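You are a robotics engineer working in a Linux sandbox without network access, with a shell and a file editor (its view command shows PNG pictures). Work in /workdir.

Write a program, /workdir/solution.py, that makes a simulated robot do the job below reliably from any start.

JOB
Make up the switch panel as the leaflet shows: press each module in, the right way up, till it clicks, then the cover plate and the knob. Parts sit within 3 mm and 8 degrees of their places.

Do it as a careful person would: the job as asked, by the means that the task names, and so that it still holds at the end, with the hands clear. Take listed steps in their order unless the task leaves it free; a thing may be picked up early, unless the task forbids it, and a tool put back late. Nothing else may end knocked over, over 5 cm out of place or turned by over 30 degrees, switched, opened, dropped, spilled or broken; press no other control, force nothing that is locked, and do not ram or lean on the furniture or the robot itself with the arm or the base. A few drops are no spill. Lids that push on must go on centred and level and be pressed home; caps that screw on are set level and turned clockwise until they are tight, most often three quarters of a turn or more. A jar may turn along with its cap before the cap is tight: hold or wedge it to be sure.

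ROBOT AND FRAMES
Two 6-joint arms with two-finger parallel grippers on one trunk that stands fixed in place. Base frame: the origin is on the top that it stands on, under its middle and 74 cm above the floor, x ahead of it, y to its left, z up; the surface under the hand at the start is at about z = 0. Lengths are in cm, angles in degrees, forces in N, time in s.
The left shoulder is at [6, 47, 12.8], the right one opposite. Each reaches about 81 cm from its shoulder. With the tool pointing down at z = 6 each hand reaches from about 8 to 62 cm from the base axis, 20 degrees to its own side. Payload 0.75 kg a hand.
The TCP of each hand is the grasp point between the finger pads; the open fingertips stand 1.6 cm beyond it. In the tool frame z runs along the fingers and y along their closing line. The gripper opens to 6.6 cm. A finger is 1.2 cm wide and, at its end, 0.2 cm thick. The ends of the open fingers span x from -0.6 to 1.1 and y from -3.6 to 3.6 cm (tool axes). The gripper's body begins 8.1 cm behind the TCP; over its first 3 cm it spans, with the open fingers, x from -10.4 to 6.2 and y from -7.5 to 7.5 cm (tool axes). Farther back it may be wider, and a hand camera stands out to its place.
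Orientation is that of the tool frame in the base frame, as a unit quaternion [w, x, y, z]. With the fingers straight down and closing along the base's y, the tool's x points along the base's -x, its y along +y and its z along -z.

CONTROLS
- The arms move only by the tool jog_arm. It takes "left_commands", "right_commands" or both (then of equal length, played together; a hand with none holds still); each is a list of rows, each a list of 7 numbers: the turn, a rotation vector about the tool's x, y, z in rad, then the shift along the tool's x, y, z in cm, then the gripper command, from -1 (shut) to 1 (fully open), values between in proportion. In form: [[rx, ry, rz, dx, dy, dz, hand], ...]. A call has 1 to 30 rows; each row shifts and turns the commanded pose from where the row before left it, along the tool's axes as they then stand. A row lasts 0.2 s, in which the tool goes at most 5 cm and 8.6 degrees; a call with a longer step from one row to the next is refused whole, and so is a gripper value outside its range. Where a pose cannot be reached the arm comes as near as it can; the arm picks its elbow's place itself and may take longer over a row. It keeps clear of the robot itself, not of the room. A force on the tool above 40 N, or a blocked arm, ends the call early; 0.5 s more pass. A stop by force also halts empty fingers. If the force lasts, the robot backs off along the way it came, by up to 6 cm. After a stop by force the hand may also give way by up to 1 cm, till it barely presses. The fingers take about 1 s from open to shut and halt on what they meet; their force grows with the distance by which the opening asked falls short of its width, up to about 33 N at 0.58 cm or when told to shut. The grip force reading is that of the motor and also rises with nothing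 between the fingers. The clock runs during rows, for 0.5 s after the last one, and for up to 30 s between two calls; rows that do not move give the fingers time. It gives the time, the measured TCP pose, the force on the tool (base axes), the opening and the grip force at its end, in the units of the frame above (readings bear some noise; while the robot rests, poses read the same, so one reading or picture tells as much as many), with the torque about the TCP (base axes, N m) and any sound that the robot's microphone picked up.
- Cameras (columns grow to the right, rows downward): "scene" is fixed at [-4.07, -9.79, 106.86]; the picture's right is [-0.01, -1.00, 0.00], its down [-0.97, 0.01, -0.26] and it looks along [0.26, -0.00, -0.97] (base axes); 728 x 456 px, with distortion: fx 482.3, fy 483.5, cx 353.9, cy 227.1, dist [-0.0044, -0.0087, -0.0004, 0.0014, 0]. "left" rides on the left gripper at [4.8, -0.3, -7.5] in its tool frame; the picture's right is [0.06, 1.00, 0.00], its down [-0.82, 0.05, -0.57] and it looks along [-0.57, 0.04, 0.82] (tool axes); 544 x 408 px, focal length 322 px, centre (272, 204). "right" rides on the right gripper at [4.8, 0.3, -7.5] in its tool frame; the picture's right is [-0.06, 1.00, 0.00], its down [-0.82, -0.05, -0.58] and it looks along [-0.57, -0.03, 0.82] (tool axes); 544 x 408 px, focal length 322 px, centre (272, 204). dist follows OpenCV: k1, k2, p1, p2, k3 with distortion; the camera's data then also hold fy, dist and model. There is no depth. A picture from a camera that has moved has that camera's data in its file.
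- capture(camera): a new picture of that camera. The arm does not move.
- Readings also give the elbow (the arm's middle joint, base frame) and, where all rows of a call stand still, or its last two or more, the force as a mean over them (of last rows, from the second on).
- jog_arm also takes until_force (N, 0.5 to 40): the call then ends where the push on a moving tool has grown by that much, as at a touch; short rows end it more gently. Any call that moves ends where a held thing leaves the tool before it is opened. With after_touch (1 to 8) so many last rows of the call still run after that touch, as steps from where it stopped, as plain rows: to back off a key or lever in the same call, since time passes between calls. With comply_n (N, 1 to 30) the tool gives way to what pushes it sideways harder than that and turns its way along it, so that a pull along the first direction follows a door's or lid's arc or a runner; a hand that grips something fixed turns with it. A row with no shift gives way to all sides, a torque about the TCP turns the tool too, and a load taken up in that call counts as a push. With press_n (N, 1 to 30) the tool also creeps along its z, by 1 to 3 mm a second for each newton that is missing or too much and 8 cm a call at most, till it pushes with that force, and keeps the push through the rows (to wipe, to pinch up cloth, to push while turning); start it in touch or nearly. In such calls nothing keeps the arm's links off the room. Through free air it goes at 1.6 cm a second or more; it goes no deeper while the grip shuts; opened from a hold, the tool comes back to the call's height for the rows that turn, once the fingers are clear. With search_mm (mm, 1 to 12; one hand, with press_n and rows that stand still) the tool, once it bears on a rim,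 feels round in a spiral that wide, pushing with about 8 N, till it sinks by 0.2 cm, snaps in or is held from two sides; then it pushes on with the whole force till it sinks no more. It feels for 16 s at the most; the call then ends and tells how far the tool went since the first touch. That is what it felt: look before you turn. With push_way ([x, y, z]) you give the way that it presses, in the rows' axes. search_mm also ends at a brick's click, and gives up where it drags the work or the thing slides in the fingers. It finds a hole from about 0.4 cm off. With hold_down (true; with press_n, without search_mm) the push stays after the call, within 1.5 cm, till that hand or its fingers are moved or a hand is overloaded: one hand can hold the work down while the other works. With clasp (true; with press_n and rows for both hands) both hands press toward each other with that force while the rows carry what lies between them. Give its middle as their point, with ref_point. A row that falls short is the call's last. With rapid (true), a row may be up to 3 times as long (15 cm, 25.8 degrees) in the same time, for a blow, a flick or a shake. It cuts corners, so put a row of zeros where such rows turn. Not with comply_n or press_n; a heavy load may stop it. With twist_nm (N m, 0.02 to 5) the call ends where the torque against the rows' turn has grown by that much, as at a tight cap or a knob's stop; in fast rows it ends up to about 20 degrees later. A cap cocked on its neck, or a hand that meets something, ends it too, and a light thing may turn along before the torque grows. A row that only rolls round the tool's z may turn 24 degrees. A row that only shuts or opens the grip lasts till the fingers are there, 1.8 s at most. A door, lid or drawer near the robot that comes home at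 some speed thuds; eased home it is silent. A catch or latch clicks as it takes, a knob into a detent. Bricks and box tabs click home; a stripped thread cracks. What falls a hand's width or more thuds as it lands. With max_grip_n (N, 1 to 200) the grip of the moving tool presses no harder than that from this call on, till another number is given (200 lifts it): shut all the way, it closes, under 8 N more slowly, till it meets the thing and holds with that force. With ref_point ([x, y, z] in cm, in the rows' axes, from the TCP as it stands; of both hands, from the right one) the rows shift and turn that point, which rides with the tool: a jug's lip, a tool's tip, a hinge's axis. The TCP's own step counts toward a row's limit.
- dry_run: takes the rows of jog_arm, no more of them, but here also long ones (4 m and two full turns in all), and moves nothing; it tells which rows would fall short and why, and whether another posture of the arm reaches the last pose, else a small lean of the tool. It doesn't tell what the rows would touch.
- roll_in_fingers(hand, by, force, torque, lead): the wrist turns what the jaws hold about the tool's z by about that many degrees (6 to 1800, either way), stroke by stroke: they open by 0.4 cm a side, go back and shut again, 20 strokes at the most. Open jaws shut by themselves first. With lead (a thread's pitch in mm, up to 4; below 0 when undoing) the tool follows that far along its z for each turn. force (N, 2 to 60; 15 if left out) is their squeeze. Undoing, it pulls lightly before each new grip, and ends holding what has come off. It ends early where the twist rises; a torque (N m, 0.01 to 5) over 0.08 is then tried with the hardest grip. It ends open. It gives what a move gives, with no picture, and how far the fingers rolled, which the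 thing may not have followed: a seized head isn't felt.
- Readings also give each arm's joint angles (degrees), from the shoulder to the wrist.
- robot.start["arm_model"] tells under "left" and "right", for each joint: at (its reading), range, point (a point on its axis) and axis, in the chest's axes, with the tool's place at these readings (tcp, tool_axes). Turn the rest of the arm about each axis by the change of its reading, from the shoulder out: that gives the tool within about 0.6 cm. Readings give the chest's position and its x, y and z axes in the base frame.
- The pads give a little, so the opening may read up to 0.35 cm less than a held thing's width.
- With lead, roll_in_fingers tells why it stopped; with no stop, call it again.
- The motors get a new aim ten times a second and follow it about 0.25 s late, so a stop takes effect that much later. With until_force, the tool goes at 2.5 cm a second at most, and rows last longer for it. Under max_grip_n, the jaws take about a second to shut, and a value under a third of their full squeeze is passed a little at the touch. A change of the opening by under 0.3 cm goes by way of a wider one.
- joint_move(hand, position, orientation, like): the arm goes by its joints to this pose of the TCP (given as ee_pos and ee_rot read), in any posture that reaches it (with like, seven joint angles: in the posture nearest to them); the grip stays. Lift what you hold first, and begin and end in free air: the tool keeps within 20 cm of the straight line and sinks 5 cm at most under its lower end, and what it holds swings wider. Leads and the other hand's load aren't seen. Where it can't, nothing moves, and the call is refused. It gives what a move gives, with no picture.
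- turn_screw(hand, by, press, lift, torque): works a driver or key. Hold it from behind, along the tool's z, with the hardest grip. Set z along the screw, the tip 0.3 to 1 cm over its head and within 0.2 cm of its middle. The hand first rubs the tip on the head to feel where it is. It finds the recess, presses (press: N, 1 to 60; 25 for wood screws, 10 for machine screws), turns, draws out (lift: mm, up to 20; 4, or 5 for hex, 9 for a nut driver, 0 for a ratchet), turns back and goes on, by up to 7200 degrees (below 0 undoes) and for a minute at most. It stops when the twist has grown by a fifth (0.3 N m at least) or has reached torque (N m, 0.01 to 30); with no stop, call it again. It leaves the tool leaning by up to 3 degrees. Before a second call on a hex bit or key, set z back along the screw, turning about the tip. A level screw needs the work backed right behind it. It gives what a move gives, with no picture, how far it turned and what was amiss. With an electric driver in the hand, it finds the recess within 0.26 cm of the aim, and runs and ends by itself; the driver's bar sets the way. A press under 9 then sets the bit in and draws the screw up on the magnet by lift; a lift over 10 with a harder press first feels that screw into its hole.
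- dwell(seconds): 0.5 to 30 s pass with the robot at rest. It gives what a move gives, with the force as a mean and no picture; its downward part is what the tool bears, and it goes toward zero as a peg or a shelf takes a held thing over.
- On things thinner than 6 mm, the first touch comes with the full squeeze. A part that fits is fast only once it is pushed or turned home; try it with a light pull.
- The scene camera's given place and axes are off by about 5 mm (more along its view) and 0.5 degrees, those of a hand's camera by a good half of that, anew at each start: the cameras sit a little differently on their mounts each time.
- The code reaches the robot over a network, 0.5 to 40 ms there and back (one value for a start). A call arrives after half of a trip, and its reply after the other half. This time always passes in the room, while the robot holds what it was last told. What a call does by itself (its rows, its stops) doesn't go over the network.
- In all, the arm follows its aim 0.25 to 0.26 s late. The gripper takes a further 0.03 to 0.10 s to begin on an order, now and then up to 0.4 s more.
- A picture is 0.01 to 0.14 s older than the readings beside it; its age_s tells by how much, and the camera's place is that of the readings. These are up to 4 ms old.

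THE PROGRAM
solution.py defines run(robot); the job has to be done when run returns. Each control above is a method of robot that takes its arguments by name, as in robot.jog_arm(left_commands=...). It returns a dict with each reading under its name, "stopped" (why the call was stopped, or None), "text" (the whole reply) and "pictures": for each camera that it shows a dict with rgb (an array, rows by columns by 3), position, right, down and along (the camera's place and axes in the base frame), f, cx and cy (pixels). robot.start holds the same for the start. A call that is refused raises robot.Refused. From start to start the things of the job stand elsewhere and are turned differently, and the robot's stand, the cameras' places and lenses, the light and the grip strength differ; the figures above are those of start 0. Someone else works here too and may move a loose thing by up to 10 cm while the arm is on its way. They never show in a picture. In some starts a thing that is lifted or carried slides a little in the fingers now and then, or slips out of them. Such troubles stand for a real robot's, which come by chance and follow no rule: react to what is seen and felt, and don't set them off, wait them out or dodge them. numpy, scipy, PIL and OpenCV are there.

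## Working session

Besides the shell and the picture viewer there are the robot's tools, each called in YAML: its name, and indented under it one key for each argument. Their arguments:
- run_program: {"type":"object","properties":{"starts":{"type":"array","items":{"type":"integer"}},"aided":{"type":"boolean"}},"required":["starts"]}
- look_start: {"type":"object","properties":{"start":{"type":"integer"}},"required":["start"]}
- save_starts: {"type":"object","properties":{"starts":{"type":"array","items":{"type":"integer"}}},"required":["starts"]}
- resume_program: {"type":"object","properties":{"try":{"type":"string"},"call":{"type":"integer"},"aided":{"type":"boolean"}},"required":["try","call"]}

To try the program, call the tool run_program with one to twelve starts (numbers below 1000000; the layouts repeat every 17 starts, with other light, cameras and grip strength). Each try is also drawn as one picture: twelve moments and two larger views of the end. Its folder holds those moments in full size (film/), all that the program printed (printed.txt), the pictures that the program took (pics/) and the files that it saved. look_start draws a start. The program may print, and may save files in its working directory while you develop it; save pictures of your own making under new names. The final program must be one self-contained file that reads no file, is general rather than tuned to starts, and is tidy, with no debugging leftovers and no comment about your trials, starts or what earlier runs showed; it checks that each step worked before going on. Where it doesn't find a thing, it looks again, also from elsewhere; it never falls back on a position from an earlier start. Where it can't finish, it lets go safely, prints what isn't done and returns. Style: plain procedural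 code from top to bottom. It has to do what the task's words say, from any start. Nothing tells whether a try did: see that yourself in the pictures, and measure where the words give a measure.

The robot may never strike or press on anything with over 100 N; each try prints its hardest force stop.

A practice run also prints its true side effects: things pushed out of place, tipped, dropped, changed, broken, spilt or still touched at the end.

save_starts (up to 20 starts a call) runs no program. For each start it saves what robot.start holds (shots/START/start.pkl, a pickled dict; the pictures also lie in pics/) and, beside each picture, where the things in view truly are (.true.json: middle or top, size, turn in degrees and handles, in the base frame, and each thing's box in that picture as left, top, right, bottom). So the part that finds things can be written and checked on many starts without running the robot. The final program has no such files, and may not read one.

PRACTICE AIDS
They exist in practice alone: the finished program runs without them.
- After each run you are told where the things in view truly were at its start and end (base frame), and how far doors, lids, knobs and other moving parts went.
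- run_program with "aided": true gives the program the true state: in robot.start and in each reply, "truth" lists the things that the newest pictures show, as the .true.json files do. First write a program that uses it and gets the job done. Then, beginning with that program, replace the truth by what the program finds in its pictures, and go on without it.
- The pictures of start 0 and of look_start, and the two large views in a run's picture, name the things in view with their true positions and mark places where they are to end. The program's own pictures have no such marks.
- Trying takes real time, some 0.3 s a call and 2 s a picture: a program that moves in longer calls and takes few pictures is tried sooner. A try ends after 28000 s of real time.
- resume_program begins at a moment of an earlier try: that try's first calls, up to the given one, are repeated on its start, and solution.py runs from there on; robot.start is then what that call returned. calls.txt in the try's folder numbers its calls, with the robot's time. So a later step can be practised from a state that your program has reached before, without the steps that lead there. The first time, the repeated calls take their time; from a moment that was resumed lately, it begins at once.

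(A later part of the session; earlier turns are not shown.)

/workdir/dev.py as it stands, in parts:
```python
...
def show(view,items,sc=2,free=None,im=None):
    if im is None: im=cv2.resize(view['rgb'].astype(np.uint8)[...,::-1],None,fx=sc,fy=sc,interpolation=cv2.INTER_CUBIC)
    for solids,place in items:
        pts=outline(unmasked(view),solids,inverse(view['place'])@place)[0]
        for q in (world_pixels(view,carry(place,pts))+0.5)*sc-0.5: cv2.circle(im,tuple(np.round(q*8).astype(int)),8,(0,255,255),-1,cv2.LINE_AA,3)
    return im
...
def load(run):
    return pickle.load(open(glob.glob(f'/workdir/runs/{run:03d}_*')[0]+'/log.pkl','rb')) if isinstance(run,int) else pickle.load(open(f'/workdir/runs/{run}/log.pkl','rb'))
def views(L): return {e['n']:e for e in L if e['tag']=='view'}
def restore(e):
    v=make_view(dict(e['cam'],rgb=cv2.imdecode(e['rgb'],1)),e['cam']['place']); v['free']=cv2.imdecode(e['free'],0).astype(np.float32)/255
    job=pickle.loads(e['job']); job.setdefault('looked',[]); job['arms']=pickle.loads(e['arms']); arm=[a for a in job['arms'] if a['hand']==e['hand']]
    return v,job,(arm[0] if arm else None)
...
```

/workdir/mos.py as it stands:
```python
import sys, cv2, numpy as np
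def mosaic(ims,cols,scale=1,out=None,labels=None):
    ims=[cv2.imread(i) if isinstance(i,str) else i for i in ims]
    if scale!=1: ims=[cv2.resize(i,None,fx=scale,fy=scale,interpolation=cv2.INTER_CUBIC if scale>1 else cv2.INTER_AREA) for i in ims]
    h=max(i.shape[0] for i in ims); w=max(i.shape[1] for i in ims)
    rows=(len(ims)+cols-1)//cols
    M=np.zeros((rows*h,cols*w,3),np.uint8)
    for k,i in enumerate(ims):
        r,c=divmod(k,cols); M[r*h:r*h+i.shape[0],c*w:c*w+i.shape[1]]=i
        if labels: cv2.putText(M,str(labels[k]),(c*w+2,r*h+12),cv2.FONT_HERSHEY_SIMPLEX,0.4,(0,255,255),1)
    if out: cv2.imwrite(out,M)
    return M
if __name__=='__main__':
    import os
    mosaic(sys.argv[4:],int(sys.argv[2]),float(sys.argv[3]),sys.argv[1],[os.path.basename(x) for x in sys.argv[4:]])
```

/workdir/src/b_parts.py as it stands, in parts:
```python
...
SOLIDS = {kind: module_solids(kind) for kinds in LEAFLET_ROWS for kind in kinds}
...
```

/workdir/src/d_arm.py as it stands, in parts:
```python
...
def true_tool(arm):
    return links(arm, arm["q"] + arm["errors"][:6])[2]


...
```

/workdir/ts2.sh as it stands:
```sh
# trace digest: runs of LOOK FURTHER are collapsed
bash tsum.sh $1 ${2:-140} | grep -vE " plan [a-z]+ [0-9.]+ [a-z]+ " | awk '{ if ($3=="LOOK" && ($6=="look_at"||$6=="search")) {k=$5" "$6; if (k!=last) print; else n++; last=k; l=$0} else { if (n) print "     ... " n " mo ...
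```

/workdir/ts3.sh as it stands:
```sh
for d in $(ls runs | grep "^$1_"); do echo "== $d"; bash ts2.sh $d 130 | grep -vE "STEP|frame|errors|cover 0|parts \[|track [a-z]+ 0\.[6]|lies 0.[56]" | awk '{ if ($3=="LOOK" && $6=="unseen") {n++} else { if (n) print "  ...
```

run_program:
  starts: [316,317,7001,7002,7005,7007,7008,7009,7010,7011,7013,7016]
  aided: false

```text
start 316: the program ran to its end; ended at 936 s after 557 calls; force stops 0; side effects: none; picture: runs/042_start316/film.png
truly, at the start (base frame, cm): plain rocker module middle [11.8, 0.2, 1.7], turned -75.0 degrees; plain rocker module middle [15.7, -21.3, 1.7], turned 136.0 degrees; plain rocker module middle [26.3, 35.4, 1.7], turned -143.0 degrees; plain rocker module middle [29.4, 25.9, 1.7], turned -105.0 degrees; red-lit rocker module middle [23.2, -19.9, 1.8], turned -41.0 degrees; blank module middle [4.8, 15.8, 1.5], turned -135.0 degrees; fan regulator module middle [41.5, 6.6, 2.1], turned -94.0 degrees; black charger module middle [35.6, 22.2, 1.5], turned -156.0 degrees; amber lamp module middle [11.5, -28.1, 1.7], turned -88.0 degrees; red-lit rocker module middle [13.0, 18.3, 1.8], turned -133.0 degrees; socket module middle [29.5, 13.1, 1.5], turned -91.0 degrees; red-lit rocker module middle [6.7, -35.2, 1.8], turned -111.0 degrees; socket module middle [42.3, 27.1, 1.5], turned 129.0 degrees; grey regulator knob middle [11.1, 25.0, 0.8], turned -112.0 degrees; white cover plate middle [34.4, -36.5, 2.0], turned -85.0 degrees; beech plate rest middle [34.4, -36.5, 0.8], turned -85.0 degrees
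truly, at the end (base frame, cm): plain rocker module middle [31.2, -3.9, 4.7], turned -90.0 degrees; plain rocker module middle [31.2, -1.6, 4.7], turned -90.0 degrees; plain rocker module middle [31.2, 0.6, 4.8], turned -90.0 degrees; plain rocker module middle [31.2, 2.8, 4.8], turned -90.0 degrees; red-lit rocker module middle [31.2, -6.1, 4.8], turned -90.0 degrees; blank module middle [31.2, -8.4, 4.6], turned -90.0 degrees; fan regulator module middle [31.1, -11.8, 5.1], turned -90.0 degrees; black charger module middle [23.9, 2.9, 4.5], turned -90.0 degrees; amber lamp module middle [23.9, 0.6, 4.7], turned -90.0 degrees; red-lit rocker module middle [23.8, -1.6, 4.8], turned -90.0 degrees; socket module middle [23.9, -5.0, 4.5], turned -90.0 degrees; red-lit rocker module middle [23.9, -8.4, 4.8], turned -90.0 degrees; socket module middle [23.9, -11.8, 4.5], turned -90.0 degrees; grey regulator knob middle [31.2, -11.8, 6.9], turned -53.0 degrees; white cover plate middle [27.5, -5.0, 5.6], turned 90.0 degrees; beech plate rest middle [34.4, -36.5, 0.8], turned -85.0 degrees
wall 740 cpu 49 sim 936 calls 557

start 317: the program ran to its end; ended at 895 s after 542 calls; force stops 0; side effects: none; picture: runs/042_start317/film.png
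truly, at the start (base frame, cm): plain rocker module middle [12.9, 21.2, 1.7], turned -103.0 degrees; plain rocker module middle [23.1, -13.7, 1.7], turned 125.0 degrees; plain rocker module middle [35.2, 40.4, 1.7], turned -174.0 degrees; plain rocker module middle [47.1, 31.2, 1.7], turned 112.0 degrees; red-lit rocker module middle [7.9, -4.7, 1.8], turned 11.0 degrees; blank module middle [24.9, 33.0, 1.5], turned -60.0 degrees; fan regulator module middle [41.7, 23.8, 2.1], turned -78.0 degrees; black charger module middle [20.7, 22.8, 1.5], turned -73.0 degrees; amber lamp module middle [9.5, -26.2, 1.7], turned -94.0 degrees; red-lit rocker module middle [11.7, 27.4, 1.8], turned 66.0 degrees; socket module middle [33.7, 20.3, 1.5], turned -168.0 degrees; red-lit rocker module middle [23.7, -34.6, 1.8], turned 37.0 degrees; socket module middle [45.8, 40.6, 1.5], turned -79.0 degrees; grey regulator knob middle [23.1, 39.4, 0.8], turned 154.0 degrees; white cover plate middle [36.6, -18.8, 2.0], turned -93.0 degrees; beech plate rest middle [36.6, -18.8, 0.8], turned -93.0 degrees
truly, at the end (base frame, cm): plain rocker module middle [31.2, 12.9, 4.7], turned -90.0 degrees; plain rocker module middle [31.2, 6.1, 4.8], turned -90.0 degrees; plain rocker module middle [31.2, 10.6, 4.7], turned -90.0 degrees; plain rocker module middle [31.2, 8.4, 4.8], turned -90.0 degrees; red-lit rocker module middle [23.9, 1.6, 4.8], turned -90.0 degrees; blank module middle [31.2, 1.6, 4.5], turned -90.0 degrees; fan regulator module middle [31.1, -1.7, 5.1], turned -90.0 degrees; black charger module middle [23.9, 12.9, 4.5], turned -90.0 degrees; amber lamp module middle [23.9, 10.7, 4.8], turned -90.0 degrees; red-lit rocker module middle [31.2, 3.9, 4.8], turned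 -90.0 degrees; socket module middle [23.8, -1.7, 4.5], turned -90.0 degrees; red-lit rocker module middle [23.9, 8.4, 4.9], turned -90.0 degrees; socket module middle [23.9, 5.0, 4.5], turned -90.0 degrees; grey regulator knob middle [31.1, -1.7, 6.9], turned 2.0 degrees; white cover plate middle [27.5, 5.0, 5.6], turned -90.0 degrees; beech plate rest middle [36.6, -18.8, 0.8], turned -93.0 degrees
wall 719 cpu 49 sim 895 calls 542

start 7001: the program ran to its end; ended at 935 s after 562 calls; force stops 0; side effects: none; picture: runs/042_start7001/film.png
truly, at the start (base frame, cm): plain rocker module middle [0.8, 14.1, 1.7], turned 57.0 degrees; plain rocker module middle [26.0, -12.0, 1.7], turned -11.0 degrees; plain rocker module middle [31.7, 40.6, 1.7], turned 96.0 degrees; plain rocker module middle [50.8, 25.5, 1.7], turned -83.0 degrees; red-lit rocker module middle [12.1, -3.0, 1.8], turned -83.0 degrees; blank module middle [7.4, 21.7, 1.5], turned 110.0 degrees; fan regulator module middle [46.8, 16.6, 2.1], turned -93.0 degrees; black charger module middle [29.4, 32.2, 1.5], turned -66.0 degrees; amber lamp module middle [12.6, -14.6, 1.7], turned 118.0 degrees; red-lit rocker module middle [20.4, 26.1, 1.8], turned -177.0 degrees; socket module middle [30.7, 22.8, 1.5], turned -105.0 degrees; red-lit rocker module middle [22.2, -30.3, 1.8], turned -123.0 degrees; socket module middle [46.8, 37.4, 1.5], turned 51.0 degrees; grey regulator knob middle [19.7, 34.7, 0.8], turned 167.0 degrees; white cover plate middle [38.3, -20.2, 2.0], turned -95.0 degrees; beech plate rest middle [38.3, -20.2, 0.8], turned -95.0 degrees
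truly, at the end (base frame, cm): plain rocker module middle [31.2, 10.6, 4.7], turned -90.0 degrees; plain rocker module middle [31.2, 6.1, 4.8], turned -90.0 degrees; plain rocker module middle [31.2, 12.9, 4.7], turned -90.0 degrees; plain rocker module middle [31.2, 8.4, 4.8], turned -90.0 degrees; red-lit rocker module middle [23.9, 8.4, 4.8], turned -90.0 degrees; blank module middle [31.2, 1.6, 4.5], turned 90.0 degrees; fan regulator module middle [31.1, -1.8, 5.1], turned -90.0 degrees; black charger module middle [23.9, 12.9, 4.5], turned -90.0 degrees; amber lamp module middle [23.9, 10.6, 4.7], turned 90.0 degrees; red-lit rocker module middle [31.2, 3.9, 4.8], turned -90.0 degrees; socket module middle [23.8, -1.7, 4.5], turned -90.0 degrees; red-lit rocker module middle [23.9, 1.6, 4.9], turned -90.0 degrees; socket module middle [23.8, 5.0, 4.5], turned -90.0 degrees; grey regulator knob middle [31.2, -1.7, 6.9], turned 103.0 degrees; white cover plate middle [27.5, 5.0, 5.6], turned -90.0 degrees; beech plate rest middle [38.3, -20.2, 0.8], turned -95.0 degrees
wall 739 cpu 43 sim 935 calls 562

start 7002: the program ran to its end; ended at 1097 s after 831 calls; force stops 0; side effects: none; picture: runs/042_start7002/film.png
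truly, at the start (base frame, cm): plain rocker module middle [12.2, 21.7, 1.7], turned -60.0 degrees; plain rocker module middle [9.8, -20.3, 1.7], turned -20.0 degrees; plain rocker module middle [27.7, 43.3, 1.7], turned 76.0 degrees; plain rocker module middle [28.3, 35.8, 1.7], turned -106.0 degrees; red-lit rocker module middle [23.7, -10.5, 1.8], turned -38.0 degrees; blank module middle [23.8, 29.6, 1.5], turned -66.0 degrees; fan regulator module middle [40.5, 23.3, 2.1], turned -27.0 degrees; black charger module middle [31.6, 31.0, 1.5], turned -89.0 degrees; amber lamp module middle [20.7, -19.9, 1.7], turned 159.0 degrees; red-lit rocker module middle [24.8, 24.1, 1.8], turned 59.0 degrees; socket module middle [32.9, 23.6, 1.5], turned -128.0 degrees; red-lit rocker module middle [18.6, -38.4, 1.8], turned 119.0 degrees; socket module middle [47.1, 32.9, 1.5], turned 130.0 degrees; grey regulator knob middle [9.6, 35.8, 0.8], turned 5.0 degrees; white cover plate middle [35.8, -27.6, 2.0], turned -87.0 degrees; beech plate rest middle [35.8, -27.6, 0.8], turned -87.0 degrees
truly, at the end (base frame, cm): plain rocker module middle [31.2, 8.4, 4.8], turned -90.0 degrees; plain rocker module middle [31.2, 6.1, 4.7], turned -90.0 degrees; plain rocker module middle [31.2, 12.9, 4.8], turned -90.0 degrees; plain rocker module middle [31.2, 10.6, 4.8], turned -90.0 degrees; red-lit rocker module middle [23.9, 8.4, 4.8], turned -90.0 degrees; blank module middle [31.2, 1.6, 4.5], turned -90.0 degrees; fan regulator module middle [31.1, -1.7, 5.1], turned -90.0 degrees; black charger module middle [23.9, 12.9, 4.5], turned -90.0 degrees; amber lamp module middle [23.9, 10.6, 4.7], turned -90.0 degrees; red-lit rocker module middle [31.2, 3.9, 4.8], turned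 -90.0 degrees; socket module middle [23.9, 5.0, 4.5], turned -90.0 degrees; red-lit rocker module middle [23.9, 1.6, 4.8], turned -90.0 degrees; socket module middle [23.9, -1.8, 4.5], turned -90.0 degrees; grey regulator knob middle [31.1, -1.7, 6.9], turned 151.0 degrees; white cover plate middle [27.5, 5.0, 5.6], turned -90.0 degrees; beech plate rest middle [35.8, -27.6, 0.8], turned -87.0 degrees
wall 893 cpu 47 sim 1097 calls 831

start 7005: the program ran to its end; ended at 984 s after 831 calls; force stops 0; side effects: none; picture: runs/042_start7005/film.png
truly, at the start (base frame, cm): plain rocker module middle [23.6, 8.8, 1.7], turned -90.0 degrees; plain rocker module middle [16.1, -32.9, 1.7], turned -180.0 degrees; plain rocker module middle [36.9, 31.0, 1.7], turned -165.0 degrees; plain rocker module middle [43.6, 20.3, 1.7], turned -51.0 degrees; red-lit rocker module middle [9.7, -20.4, 1.8], turned 165.0 degrees; blank module middle [23.3, 22.6, 1.5], turned 127.0 degrees; fan regulator module middle [45.0, 1.0, 2.1], turned 88.0 degrees; black charger module middle [33.4, 23.2, 1.5], turned -29.0 degrees; amber lamp module middle [10.5, -32.6, 1.7], turned 9.0 degrees; red-lit rocker module middle [10.1, 9.3, 1.8], turned -94.0 degrees; socket module middle [30.3, 12.9, 1.5], turned -73.0 degrees; red-lit rocker module middle [38.8, -50.3, 1.8], turned 134.0 degrees; socket module middle [44.1, 13.0, 1.5], turned 119.0 degrees; grey regulator knob middle [20.6, 34.3, 0.8], turned 5.0 degrees; white cover plate middle [38.7, -27.8, 2.0], turned -83.0 degrees; leaflet middle [60.5, -3.1, 13.3], turned -86.0 degrees
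truly, at the end (base frame, cm): plain rocker module middle [31.2, 2.9, 4.7], turned -90.0 degrees; plain rocker module middle [31.2, -3.9, 4.7], turned -90.0 degrees; plain rocker module middle [31.2, 0.6, 4.7], turned -90.0 degrees; plain rocker module middle [31.2, -1.6, 4.8], turned -90.0 degrees; red-lit rocker module middle [23.9, -1.6, 4.8], turned -90.0 degrees; blank module middle [31.2, -8.4, 4.5], turned 90.0 degrees; fan regulator module middle [31.1, -11.8, 5.1], turned -90.0 degrees; black charger module middle [23.9, 2.9, 4.5], turned -90.0 degrees; amber lamp module middle [23.9, 0.6, 4.7], turned 90.0 degrees; red-lit rocker module middle [23.9, -8.4, 4.8], turned -90.0 degrees; socket module middle [23.8, -5.0, 4.5], turned -90.0 degrees; red-lit rocker module middle [31.2, -6.1, 4.8], turned -90.0 degrees; socket module middle [23.8, -11.8, 4.5], turned -90.0 degrees; grey regulator knob middle [31.1, -11.8, 6.9], turned 147.0 degrees; white cover plate middle [27.5, -5.0, 5.6], turned 90.0 degrees; beech plate rest middle [38.7, -27.8, 0.8], turned -83.0 degrees
wall 815 cpu 52 sim 984 calls 831

start 7007: the program ran to its end; ended at 1051 s after 651 calls; force stops 0; side effects: none; picture: runs/042_start7007/film.png
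truly, at the start (base frame, cm): plain rocker module middle [11.7, 18.4, 1.7], turned 100.0 degrees; plain rocker module middle [14.6, -16.4, 1.7], turned 141.0 degrees; plain rocker module middle [32.0, 43.6, 1.7], turned -99.0 degrees; plain rocker module middle [40.0, 30.2, 1.7], turned -90.0 degrees; red-lit rocker module middle [12.6, -4.6, 1.8], turned 33.0 degrees; blank module middle [24.0, 37.0, 1.5], turned 117.0 degrees; fan regulator module middle [43.7, 22.0, 2.1], turned -87.0 degrees; black charger module middle [29.9, 30.4, 1.5], turned -96.0 degrees; amber lamp module middle [16.5, -24.9, 1.7], turned -40.0 degrees; red-lit rocker module middle [17.2, 25.0, 1.8], turned -159.0 degrees; socket module middle [36.5, 23.1, 1.5], turned -87.0 degrees; red-lit rocker module middle [15.5, -31.8, 1.8], turned 44.0 degrees; socket module middle [41.1, 39.6, 1.5], turned -136.0 degrees; grey regulator knob middle [17.6, 32.3, 0.8], turned -48.0 degrees; white cover plate middle [35.1, -25.9, 2.0], turned -100.0 degrees; beech plate rest middle [35.1, -25.9, 0.8], turned -100.0 degrees
truly, at the end (base frame, cm): plain rocker module middle [31.2, 8.4, 4.8], turned -90.0 degrees; plain rocker module middle [31.2, 6.1, 4.8], turned -90.0 degrees; plain rocker module middle [31.2, 12.9, 4.8], turned -90.0 degrees; plain rocker module middle [31.2, 10.6, 4.8], turned -90.0 degrees; red-lit rocker module middle [23.9, 8.4, 4.8], turned -90.0 degrees; blank module middle [31.2, 1.6, 4.5], turned 90.0 degrees; fan regulator module middle [31.1, -1.7, 5.1], turned -90.0 degrees; black charger module middle [23.9, 12.9, 4.5], turned -90.0 degrees; amber lamp module middle [23.9, 10.6, 4.7], turned -90.0 degrees; red-lit rocker module middle [31.2, 3.9, 4.8], turned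 -90.0 degrees; socket module middle [23.9, 5.0, 4.5], turned -90.0 degrees; red-lit rocker module middle [23.8, 1.6, 4.8], turned -90.0 degrees; socket module middle [23.9, -1.8, 4.5], turned -89.0 degrees; grey regulator knob middle [31.1, -1.7, 6.9], turned 15.0 degrees; white cover plate middle [27.5, 5.0, 5.6], turned -90.0 degrees; beech plate rest middle [35.1, -25.9, 0.8], turned -100.0 degrees
wall 841 cpu 44 sim 1050 calls 651

start 7008: the program ran to its end; ended at 1189 s after 682 calls; force stops 0; side effects: sp knob is still touched; picture: runs/042_start7008/film.png
truly, at the start (base frame, cm): plain rocker module middle [17.4, 8.0, 1.7], turned 1.0 degrees; plain rocker module middle [24.3, -25.3, 1.7], turned 111.0 degrees; plain rocker module middle [32.6, 24.7, 1.7], turned 92.0 degrees; plain rocker module middle [39.5, 16.2, 1.7], turned 83.0 degrees; red-lit rocker module middle [11.7, -20.6, 1.8], turned -166.0 degrees; blank module middle [22.9, 32.2, 1.5], turned 18.0 degrees; fan regulator module middle [42.6, 5.9, 2.1], turned 106.0 degrees; black charger module middle [21.9, 21.0, 1.5], turned -97.0 degrees; red-lit rocker module middle [6.7, 10.8, 1.8], turned 65.0 degrees; socket module middle [31.2, 13.7, 1.5], turned -96.0 degrees; red-lit rocker module middle [28.5, -49.8, 1.8], turned 25.0 degrees; socket module middle [42.0, 26.1, 1.5], turned 158.0 degrees; grey regulator knob middle [29.7, 29.2, 0.8], turned 107.0 degrees; white cover plate middle [37.6, -33.4, 2.0], turned -88.0 degrees; leaflet middle [60.3, -7.1, 13.3], turned -95.0 degrees; beech plate rest middle [37.6, -33.4, 0.8], turned -88.0 degrees
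truly, at the end (base frame, cm): plain rocker module middle [31.2, -1.6, 4.7], turned -90.0 degrees; plain rocker module middle [31.2, 0.6, 4.7], turned -90.0 degrees; plain rocker module middle [31.2, 2.9, 4.7], turned -90.0 degrees; plain rocker module middle [31.2, -3.9, 4.7], turned -90.0 degrees; red-lit rocker module middle [31.2, -6.1, 4.8], turned -90.0 degrees; blank module middle [31.2, -8.4, 4.5], turned -90.0 degrees; fan regulator module middle [31.1, -11.8, 5.1], turned -90.0 degrees; black charger module middle [23.9, 2.9, 4.5], turned -90.0 degrees; amber lamp module middle [23.9, 0.6, 4.7], turned -90.0 degrees; red-lit rocker module middle [23.9, -8.4, 4.8], turned -90.0 degrees; socket module middle [23.8, -5.0, 4.5], turned -90.0 degrees; red-lit rocker module middle [23.9, -1.6, 4.8], turned -90.0 degrees; socket module middle [23.9, -11.8, 4.5], turned -89.0 degrees; grey regulator knob middle [31.1, 47.0, 26.0], turned 59.0 degrees; white cover plate middle [27.5, -5.0, 5.6], turned 90.0 degrees; beech plate rest middle [37.6, -33.4, 0.8], turned -88.0 degrees
Not done: knob
wall 951 cpu 56 sim 1189 calls 682

start 7009: the program ran to its end; ended at 987 s after 587 calls; force stops 0; side effects: none; picture: runs/042_start7009/film.png
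truly, at the start (base frame, cm): plain rocker module middle [12.4, 3.9, 1.7], turned 66.0 degrees; plain rocker module middle [25.5, -31.3, 1.7], turned 93.0 degrees; plain rocker module middle [33.3, 20.4, 1.7], turned 3.0 degrees; plain rocker module middle [42.8, 5.5, 1.7], turned -173.0 degrees; red-lit rocker module middle [16.8, -28.0, 1.8], turned -19.0 degrees; blank module middle [23.4, 8.8, 1.5], turned -160.0 degrees; fan regulator module middle [40.6, -1.7, 2.1], turned 29.0 degrees; black charger module middle [34.7, 11.5, 1.5], turned -144.0 degrees; red-lit rocker module middle [11.6, -3.1, 1.8], turned 173.0 degrees; socket module middle [30.6, 2.6, 1.5], turned -95.0 degrees; red-lit rocker module middle [27.0, -53.7, 1.8], turned 65.0 degrees; socket module middle [43.7, 15.8, 1.5], turned -107.0 degrees; grey regulator knob middle [11.0, 18.4, 0.8], turned -133.0 degrees; white cover plate middle [39.5, -37.1, 2.0], turned -89.0 degrees; leaflet middle [60.4, -13.9, 13.3], turned -87.0 degrees; beech plate rest middle [39.5, -37.1, 0.8], turned -89.0 degrees
truly, at the end (base frame, cm): plain rocker module middle [31.2, -9.4, 4.8], turned -90.0 degrees; plain rocker module middle [31.2, -7.1, 4.8], turned -90.0 degrees; plain rocker module middle [31.2, -11.6, 4.7], turned -90.0 degrees; plain rocker module middle [31.2, -13.9, 4.7], turned -90.0 degrees; red-lit rocker module middle [23.9, -18.4, 4.8], turned -90.0 degrees; blank module middle [31.2, -18.4, 4.5], turned -90.0 degrees; fan regulator module middle [31.2, -21.7, 5.1], turned -90.0 degrees; black charger module middle [23.9, -7.1, 4.5], turned -90.0 degrees; amber lamp module middle [23.9, -9.4, 4.7], turned -90.0 degrees; red-lit rocker module middle [23.9, -11.6, 4.8], turned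 -90.0 degrees; socket module middle [23.9, -15.0, 4.5], turned -90.0 degrees; red-lit rocker module middle [31.2, -16.1, 4.8], turned -90.0 degrees; socket module middle [23.9, -21.7, 4.5], turned -90.0 degrees; grey regulator knob middle [31.2, -21.7, 6.9], turned 133.0 degrees; white cover plate middle [27.5, -15.0, 5.6], turned 90.0 degrees; beech plate rest middle [39.5, -37.1, 0.8], turned -89.0 degrees
wall 811 cpu 49 sim 987 calls 587

start 7010: the program ran to its end; ended at 1301 s after 882 calls; force stops 0; side effects: none; picture: runs/042_start7010/film.png
truly, at the start (base frame, cm): plain rocker module middle [12.0, -7.4, 1.7], turned 130.0 degrees; plain rocker module middle [11.6, -26.1, 1.7], turned -158.0 degrees; plain rocker module middle [28.7, 13.6, 1.7], turned 91.0 degrees; plain rocker module middle [41.4, 7.6, 1.7], turned 160.0 degrees; red-lit rocker module middle [17.2, -29.5, 1.8], turned -28.0 degrees; blank module middle [16.1, 7.8, 1.5], turned -148.0 degrees; fan regulator module middle [41.6, -5.0, 2.1], turned 156.0 degrees; black charger module middle [23.8, 8.5, 1.5], turned 58.0 degrees; amber lamp module middle [18.8, -36.3, 1.7], turned -25.0 degrees; red-lit rocker module middle [14.0, 1.5, 1.8], turned -115.0 degrees; socket module middle [31.6, 5.1, 1.5], turned -93.0 degrees; red-lit rocker module middle [19.4, -57.0, 1.8], turned 48.0 degrees; socket module middle [53.3, 7.5, 1.5], turned 71.0 degrees; grey regulator knob middle [26.6, 26.7, 0.8], turned 115.0 degrees; white cover plate middle [35.4, -46.7, 2.0], turned -88.0 degrees; leaflet middle [56.5, -19.1, 13.3], turned -89.0 degrees
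truly, at the end (base frame, cm): plain rocker module middle [31.2, -9.4, 4.8], turned -90.0 degrees; plain rocker module middle [31.2, -7.1, 4.7], turned -90.0 degrees; plain rocker module middle [31.2, -11.6, 4.8], turned -90.0 degrees; plain rocker module middle [31.2, -13.9, 4.7], turned -90.0 degrees; red-lit rocker module middle [23.9, -11.6, 4.8], turned -90.0 degrees; blank module middle [31.2, -18.4, 4.5], turned 90.0 degrees; fan regulator module middle [31.1, -21.8, 5.1], turned -90.0 degrees; black charger module middle [23.9, -7.1, 4.5], turned -90.0 degrees; amber lamp module middle [23.8, -9.4, 4.7], turned -90.0 degrees; red-lit rocker module middle [31.2, -16.1, 4.8], turned -90.0 degrees; socket module middle [23.8, -15.0, 4.5], turned -91.0 degrees; red-lit rocker module middle [23.9, -18.4, 4.8], turned -90.0 degrees; socket module middle [23.9, -21.7, 4.5], turned -90.0 degrees; grey regulator knob middle [31.1, -21.8, 6.9], turned -7.0 degrees; white cover plate middle [27.5, -15.0, 5.6], turned 90.0 degrees; beech plate rest middle [35.4, -46.7, 0.8], turned -88.0 degrees
wall 999 cpu 72 sim 1301 calls 882

start 7011: the program ran to its end; ended at 1037 s after 623 calls; force stops 0; side effects: none; picture: runs/042_start7011/film.png
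truly, at the start (base frame, cm): plain rocker module middle [12.9, 0.8, 1.7], turned 22.0 degrees; plain rocker module middle [4.6, -27.6, 1.7], turned -43.0 degrees; plain rocker module middle [28.6, 25.1, 1.7], turned 47.0 degrees; plain rocker module middle [48.0, 16.9, 1.7], turned -79.0 degrees; red-lit rocker module middle [14.8, -28.0, 1.8], turned -41.0 degrees; blank module middle [28.9, 14.2, 1.5], turned -127.0 degrees; fan regulator module middle [38.4, 5.9, 2.1], turned 176.0 degrees; black charger module middle [35.4, 18.4, 1.5], turned 69.0 degrees; amber lamp module middle [21.3, -33.3, 1.7], turned 157.0 degrees; red-lit rocker module middle [18.3, 14.2, 1.8], turned -171.0 degrees; socket module middle [30.5, 8.0, 1.5], turned -94.0 degrees; red-lit rocker module middle [22.1, -52.3, 1.8], turned -85.0 degrees; socket module middle [37.7, 25.5, 1.5], turned 98.0 degrees; grey regulator knob middle [20.8, 24.8, 0.8], turned 110.0 degrees; white cover plate middle [34.8, -36.8, 2.0], turned -96.0 degrees; leaflet middle [58.2, -14.8, 13.3], turned -92.0 degrees
truly, at the end (base frame, cm): plain rocker module middle [31.2, -4.4, 4.8], turned -90.0 degrees; plain rocker module middle [31.2, -2.1, 4.7], turned -90.0 degrees; plain rocker module middle [31.2, -8.9, 4.8], turned -90.0 degrees; plain rocker module middle [31.2, -6.6, 4.8], turned -90.0 degrees; red-lit rocker module middle [31.2, -11.1, 4.8], turned -90.0 degrees; blank module middle [31.2, -13.4, 4.5], turned -90.0 degrees; fan regulator module middle [31.1, -16.7, 5.1], turned -90.0 degrees; black charger module middle [23.9, -2.1, 4.5], turned -90.0 degrees; amber lamp module middle [23.9, -4.4, 4.8], turned 90.0 degrees; red-lit rocker module middle [23.9, -6.6, 4.8], turned -90.0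 degrees; socket module middle [23.8, -10.0, 4.5], turned -90.0 degrees; red-lit rocker module middle [23.9, -13.4, 4.8], turned -90.0 degrees; socket module middle [23.8, -16.7, 4.5], turned -90.0 degrees; grey regulator knob middle [31.1, -16.8, 6.9], turned -111.0 degrees; white cover plate middle [27.5, -10.0, 5.6], turned 90.0 degrees; beech plate rest middle [34.8, -36.8, 0.8], turned -96.0 degrees
wall 822 cpu 47 sim 1037 calls 623

start 7013: the program ran to its end; ended at 1056 s after 812 calls; force stops 0; side effects: none; picture: runs/042_start7013/film.png
truly, at the start (base frame, cm): plain rocker module middle [11.9, 5.3, 1.7], turned 150.0 degrees; plain rocker module middle [8.1, -20.3, 1.7], turned 7.0 degrees; plain rocker module middle [27.8, 30.3, 1.7], turned -168.0 degrees; plain rocker module middle [53.8, 15.8, 1.7], turned -137.0 degrees; red-lit rocker module middle [6.5, -11.3, 1.8], turned -86.0 degrees; blank module middle [17.9, 21.0, 1.5], turned -177.0 degrees; fan regulator module middle [37.4, 16.6, 2.1], turned 80.0 degrees; black charger module middle [25.0, 21.4, 1.5], turned -109.0 degrees; amber lamp module middle [23.3, -36.8, 1.7], turned -75.0 degrees; red-lit rocker module middle [13.4, 13.0, 1.8], turned 70.0 degrees; socket module middle [26.0, 12.4, 1.5], turned -103.0 degrees; red-lit rocker module middle [10.0, -33.4, 1.8], turned -6.0 degrees; socket module middle [38.5, 30.5, 1.5], turned 94.0 degrees; grey regulator knob middle [30.6, 37.3, 0.8], turned -80.0 degrees; white cover plate middle [37.7, -33.6, 2.0], turned -88.0 degrees; beech plate rest middle [37.7, -33.6, 0.8], turned -88.0 degrees
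truly, at the end (base frame, cm): plain rocker module middle [31.2, -1.6, 4.7], turned -90.0 degrees; plain rocker module middle [31.2, 0.6, 4.7], turned -90.0 degrees; plain rocker module middle [31.2, 2.9, 4.7], turned -90.0 degrees; plain rocker module middle [31.2, -3.9, 4.8], turned -90.0 degrees; red-lit rocker module middle [31.2, -6.1, 4.8], turned -90.0 degrees; blank module middle [31.2, -8.4, 4.6], turned 90.0 degrees; fan regulator module middle [31.1, -11.8, 5.1], turned -90.0 degrees; black charger module middle [23.9, 2.9, 4.5], turned -90.0 degrees; amber lamp module middle [23.9, 0.6, 4.7], turned -90.0 degrees; red-lit rocker module middle [23.9, -1.6, 4.8], turned -90.0 degrees; socket module middle [23.8, -5.0, 4.5], turned -90.0 degrees; red-lit rocker module middle [23.9, -8.4, 4.8], turned -90.0 degrees; socket module middle [23.9, -11.7, 4.5], turned -90.0 degrees; grey regulator knob middle [31.1, -11.8, 6.9], turned 153.0 degrees; white cover plate middle [27.5, -5.0, 5.6], turned 90.0 degrees; beech plate rest middle [37.7, -33.6, 0.8], turned -88.0 degrees
wall 908 cpu 55 sim 1056 calls 812

start 7016: the program ran to its end; ended at 895 s after 690 calls; force stops 0; side effects: none; picture: runs/042_start7016/film.png
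truly, at the start (base frame, cm): plain rocker module middle [19.5, 23.7, 1.7], turned -26.0 degrees; plain rocker module middle [6.5, -15.4, 1.7], turned -51.0 degrees; plain rocker module middle [20.4, 39.9, 1.7], turned -81.0 degrees; plain rocker module middle [32.6, 27.6, 1.7], turned -113.0 degrees; red-lit rocker module middle [3.2, -8.9, 1.8], turned -48.0 degrees; blank module middle [3.8, 30.3, 1.5], turned -13.0 degrees; fan regulator module middle [32.7, 8.9, 2.1], turned -18.0 degrees; black charger module middle [21.6, 31.7, 1.5], turned -81.0 degrees; amber lamp module middle [7.9, -31.5, 1.7], turned 10.0 degrees; red-lit rocker module middle [11.9, 23.9, 1.8], turned 64.0 degrees; socket module middle [32.8, 18.5, 1.5], turned -124.0 degrees; red-lit rocker module middle [-3.6, -33.7, 1.8], turned 54.0 degrees; socket module middle [28.2, 33.4, 1.5], turned -178.0 degrees; grey regulator knob middle [29.6, 39.9, 0.8], turned -26.0 degrees; white cover plate middle [25.1, -21.4, 2.0], turned -71.0 degrees; beech plate rest middle [25.1, -21.4, 0.8], turned -71.0 degrees
truly, at the end (base frame, cm): plain rocker module middle [21.2, 12.9, 4.7], turned -90.0 degrees; plain rocker module middle [21.2, 8.4, 4.8], turned -90.0 degrees; plain rocker module middle [21.2, 6.1, 4.8], turned -90.0 degrees; plain rocker module middle [21.2, 10.6, 4.8], turned -90.0 degrees; red-lit rocker module middle [13.8, 8.4, 4.8], turned -90.0 degrees; blank module middle [21.2, 1.6, 4.5], turned -90.0 degrees; fan regulator module middle [21.1, -1.7, 5.1], turned -90.0 degrees; black charger module middle [13.9, 12.9, 4.5], turned -90.0 degrees; amber lamp module middle [13.9, 10.6, 4.8], turned 90.0 degrees; red-lit rocker module middle [21.1, 3.9, 4.9], turned -90.0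 degrees; socket module middle [13.8, -1.7, 4.5], turned -90.0 degrees; red-lit rocker module middle [13.8, 1.6, 4.8], turned -90.0 degrees; socket module middle [13.8, 5.0, 4.5], turned -90.0 degrees; grey regulator knob middle [21.1, -1.7, 6.9], turned -80.0 degrees; white cover plate middle [17.5, 5.0, 5.6], turned -90.0 degrees; beech plate rest middle [25.1, -21.4, 0.8], turned -71.0 degrees
wall 750 cpu 47 sim 894 calls 690
```

```bash
cd /workdir; cp tidy_040.py solution.py; grep -A200 "STEP knob" runs/042_start7008/trace.txt | cut -c1-190 | head -90; bash ts3.sh 042 12 | cut -c1-150
```

```text
 659 1134.6 STEP knob
 659 1134.6 plan knob 10.84 left [29.53 29.25] 2.36 [  6.28 -23.45  29.56  -0.17  -0.1    1.92] [ 31.14 -11.71   6.72] 11
 662 1142.5 track knob 0.84 [-0.01  0.03  2.    0.    0.   -0.01]
 664 1145.0 track knob 0.74 [ 0.23 -0.2   0.01  0.   -0.02  0.05]
 665 1147.1 grasp [ 0.1  -0.01 -0.04]
 666 1148.0 width 2.29 2.36
 668 1151.0 held 0.74 0.77 [ 0.13  0.27 -0.04 -0.05 -0.02  0.06]
 668 1151.0 plan knob 8.64 left held 2.36 [  6.48 -23.67  29.54  -0.37  -0.19   1.94] [ 31.14 -11.71   6.72] 11
 670 1156.6 held 0.66 0.78 [ 0.03  0.32 -0.05 -0.01  0.02 -0.  ]
 670 1156.6 panel 0.95 [ 0.62  0.02 -0.01 -0.01 -0.03 -0.01]
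 670 1156.6 miss [ 0.72  0.37  0.13 -0.04  1.03  3.62]
 680 1174.4 SLID 0.59 0.73 [ -0.14 -54.98  -0.4    0.74   0.01  -0.59]
 680 1174.4 panel 0.80 [ 0.11  0.33 -0.16 -0.02 -0.06 -0.04]
 680 1174.4 STEP knob
== 042_start316
 150  278.1 SLID 0.22 0.93 [-0.49  0.27 -0.31  0.08  0.01  0.44]
 255  442.1 SLID 0.47 0.90 [ 0.1  -2.38 -0.42 -0.   -0.01  0.05]
 409  684.9 LOOK FURTHER red survey 0
 432  713.4 SLID 0.73 0.84 [ 0.35  3.59 -0.12  0.    0.    0.08]
 436  719.4 SLID 0.70 0.76 [-0.03  0.6   0.07  0.01  0.    0.03]
 496  827.0 SLID 0.26 0.97 [-0.35 -0.41 -0.22  0.13  0.01  0.35]
== 042_start317
 213  376.2 LOOK FURTHER blank survey 0
 277  472.5 track charger 0.00 [-1.34  0.18  0.16 -0.08 -0.51 -0.1 ]
 434  722.7 LOOK FURTHER socket survey 0
 436  728.0 LOOK FURTHER socket look_at [34.01 21.03  1.54]
 501  840.0 rubbed [ 0.08  0.08 -0.36]
== 042_start7001
== 042_start7002
 642  814.3 extra jog_arm {'heard': 'pop'}
== 042_start7005
== 042_start7007
 474  772.7 extra jog_arm {'heard': 'pop'}
== 042_start7008
  45  110.4 track plain 0.00 [ 1.63 -1.59 -5.1   0.48  0.36  0.14]
 147  281.0 LOOK FURTHER plain survey 0
 445  790.5 SLID 0.42 0.84 [ 0.35 -7.3  -0.21  0.04 -0.03  0.47]
 461  819.2 extra jog_arm {'heard': 'pop'}
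 680 1174.4 SLID 0.59 0.73 [ -0.14 -54.98  -0.4    0.74   0.01  -0.59]
== 042_start7009
 138  261.1 LOOK FURTHER plain survey 0
 480  823.1 SLID 0.21 0.96 [ 0.09  9.08 -0.12  0.02  0.02 -0.18]
 482  825.3 SLID 0.43 0.98 [ 0.21  4.43  0.02  0.02 -0.01 -0.09]
 491  842.5 IN DOUBT
 493  844.8 lies 0.39 [ 8.44 -0.46  0.42 -0.02 -0.07 -0.73]
 495  847.3 lies 0.43 [-6.92 -1.    0.74 -0.04  0.1  -0.74]
 497  849.7 lies 0.41 [ 7.32 -1.23 -0.47 -0.07 -0.08 -0.75]
== 042_start7010
 105  211.4 track plain 0.00 [ 2.12  1.38  2.88 -0.32  0.58  0.16]
 273  502.1 SLID 0.38 0.98 [ 0.11  7.34 -0.08 -0.02  0.01 -0.15]
 553  841.5 LOOK FURTHER red survey 0
 555  845.4 LOOK FURTHER red look_at [26.29 26.36  0.78]
     ... 2 more, last  559  856.0 LOOK FURTHER red look_at [-5.29 16.51  0.81]
 563  867.5 LOOK FURTHER red survey 45
 566  874.8 LOOK FURTHER red survey -45
== 042_start7011
 599 1000.5 SLID 0.63 0.87 [-0.07  2.49 -0.18  0.08  0.01 -0.11]
== 042_start7013
  86  186.6 SLID 0.59 0.82 [-0.25 -3.39  0.19  0.    0.02  0.26]
 533  752.6 SLID 0.61 0.95 [ 0.03 -2.81 -0.11  0.02 -0.    0.17]
== 042_start7016
  94  149.6 SLID 0.60 0.86 [ 0.51  5.58 -0.4  -0.08  0.03  0.27]
 414  505.3 SLID 0.62 0.72 [ 0.31  2.38  0.41  0.02 -0.01 -0.03]
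 634  805.5 SLID 0.25 0.92 [ 0.46 -0.15 -0.11  0.13 -0.    0.38]
```

```bash
cd /workdir; cat > t92.py <<'E'
exec(open("dev.py").read())
L=load("042_start7008"); V=views(L); ims=[]
print([n for n in V if n>655])
for n in (664,668,670,680):
    v,job,arm=restore(V[n])
    items=[]
    if arm["held"]: items=[(SOLIDS["knob"],true_tool(arm)@arm["held"]["in_hand"])]
    ims.append(show(v,items,1.6))
mosaic(ims,2,1.0,'v/a.png')
for e in L:
    if e.get('n',0)>=668 and e['tag']!='view': print({k:(v if not isinstance(v,(bytes,)) else '..') for k,v in e.items() if k in('n','tag','t','q','width','name')})
E
python3 t92.py | head -40; tail -22 runs/042_start7008/calls.txt; cat src/z*.py harness.py 2>/dev/null | head -90
```

```text
[659, 662, 664, 668, 670, 680]
{'tag': 'move', 'n': 669, 'q': array([ 63.8 ,  44.62,  42.04,   9.69,  70.95, -24.4 ])}
{'tag': 'move', 'n': 671, 'q': array([ 64.21,  46.89,  45.33,   9.91,  64.83, -25.37])}
{'tag': 'move', 'n': 681, 'q': array([ 64.29,  46.76,  37.86,   9.22,  71.88, -23.19])}
{'tag': 'move', 'n': 682, 'q': array([  0.61, -20.81, 102.79,  -0.98,  96.32, -21.41])}
661 1142.5 s jog_arm
662 1142.5 s capture
663 1145.0 s jog_arm
664 1145.1 s capture
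665 1147.1 s jog_arm
666 1148.0 s jog_arm
667 1151.0 s jog_arm
668 1151.0 s capture
669 1156.6 s jog_arm
670 1156.6 s capture
671 1158.8 s jog_arm
672 1160.7 s jog_arm
673 1162.7 s jog_arm
674 1164.7 s jog_arm
675 1166.7 s jog_arm
676 1168.6 s jog_arm
677 1170.6 s jog_arm
678 1172.5 s jog_arm
679 1174.4 s jog_arm
680 1174.5 s capture
681 1182.7 s jog_arm
682 1188.9 s jog_arm


# ---- practice harness
import pickle as _pickle, time as _time, traceback as _tb
np.set_printoptions(precision=2, suppress=True, linewidth=220)
_LOG, _STATE = [], {"t": 0.0, "n": 0, "limit": 2600}
_KNOWN = ("stopped", "text", "time_s", "pictures", "truth", "chest", "left_", "right_", "left j", "right j")
def extras(reply):
    return {k: v for k, v in reply.items() if not k.startswith(_KNOWN) or k == "stopped" and v}
def trace(*a):
    line = f"{_STATE['n']:4d} {_STATE['t']:6.1f} " + " ".join(f"{x:.2f}" if isinstance(x, float) else str(x) for x in a)
    open("trace.txt", "a").write(line + "\n")
class _Robot:
    def __init__(self, robot): self._r = robot; self.start = robot.start; self.Refused = robot.Refused
    def __getattr__(self, name):
        def call(**k):
            if _STATE["t"] > _STATE["limit"]: raise RuntimeError("practice limit")
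            r = getattr(self._r, name)(**k); _STATE["n"] += 1; _STATE["t"] = r.get("time_s", _STATE["t"])
            if name == "dry_run": trace("dry", r["text"][:150]); return r
            _STATE["last"] = r
            if r.get("stopped"): trace("STOPPED", name, r["stopped"])
            if name != "capture" and extras(r) or r.get("heard") and name == "capture": trace("extra", name, extras(r))
            return r
        return call
_look, _follow, _run, _begin, _above = look, follow, run, begin, look_from_above
def _keep(view, **k):
    job = _STATE.get("job")
    _LOG.append(dict(k, tag="view", n=_STATE["n"], truth=_STATE["last"].get("truth"), rgb=cv2.imencode(".png", view["rgb"].astype(np.uint8))[1], free=cv2.imencode(".png", (view["free"] * 255).astype(np.uint8))[1],
        cam={key: view[key] for key in ("f", "fy", "cx", "cy", "dist", "place") if key in view},
        job=job and _pickle.dumps({key: v for key, v in job.items() if key not in ("robot", "arms", "looked")}), arms=job and _pickle.dumps([{key: v for key, v in a.items() if key not in ("robot",)} for a in job["arms"]])))
    return view
def look(arm): return _keep(_look(arm), hand=arm["hand"])
def look_from_above(job, *a, **k): _STATE["job"] = job; return _keep(_above(job, *a, **k), hand=None)
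def follow(arm, path, learn=0.0, **k):
    q0, learned, known = arm["q"].copy(), arm["learned"].copy(), arm["aim_known"]; ok = _follow(arm, path, learn, **k); h = arm["hand"]
    _LOG.append(dict(tag="move", n=_STATE["n"], hand=h, q0=q0, q=arm["q"].copy(), aim=arm["aim"].copy(), path=[angles(arm, t) - arm["errors"][:6] for t in path], learn=learn, learned=learned, ok=ok, known=known, k=k, held=bool(arm["held"])))
    return ok
def run(robot):
    t = _STATE["t0"] = _time.time(); c = _time.process_time()
    try: _run(_Robot(robot))
    except Exception: print(_tb.format_exc()[-150:]); trace(_tb.format_exc())
    finally:
        _pickle.dump(_LOG, open("log.pkl", "wb")); print(f"wall {_time.time() - t:.0f} cpu {_time.process_time() - c:.0f} sim {_STATE['t']:.0f} calls {_STATE['n']}")
```

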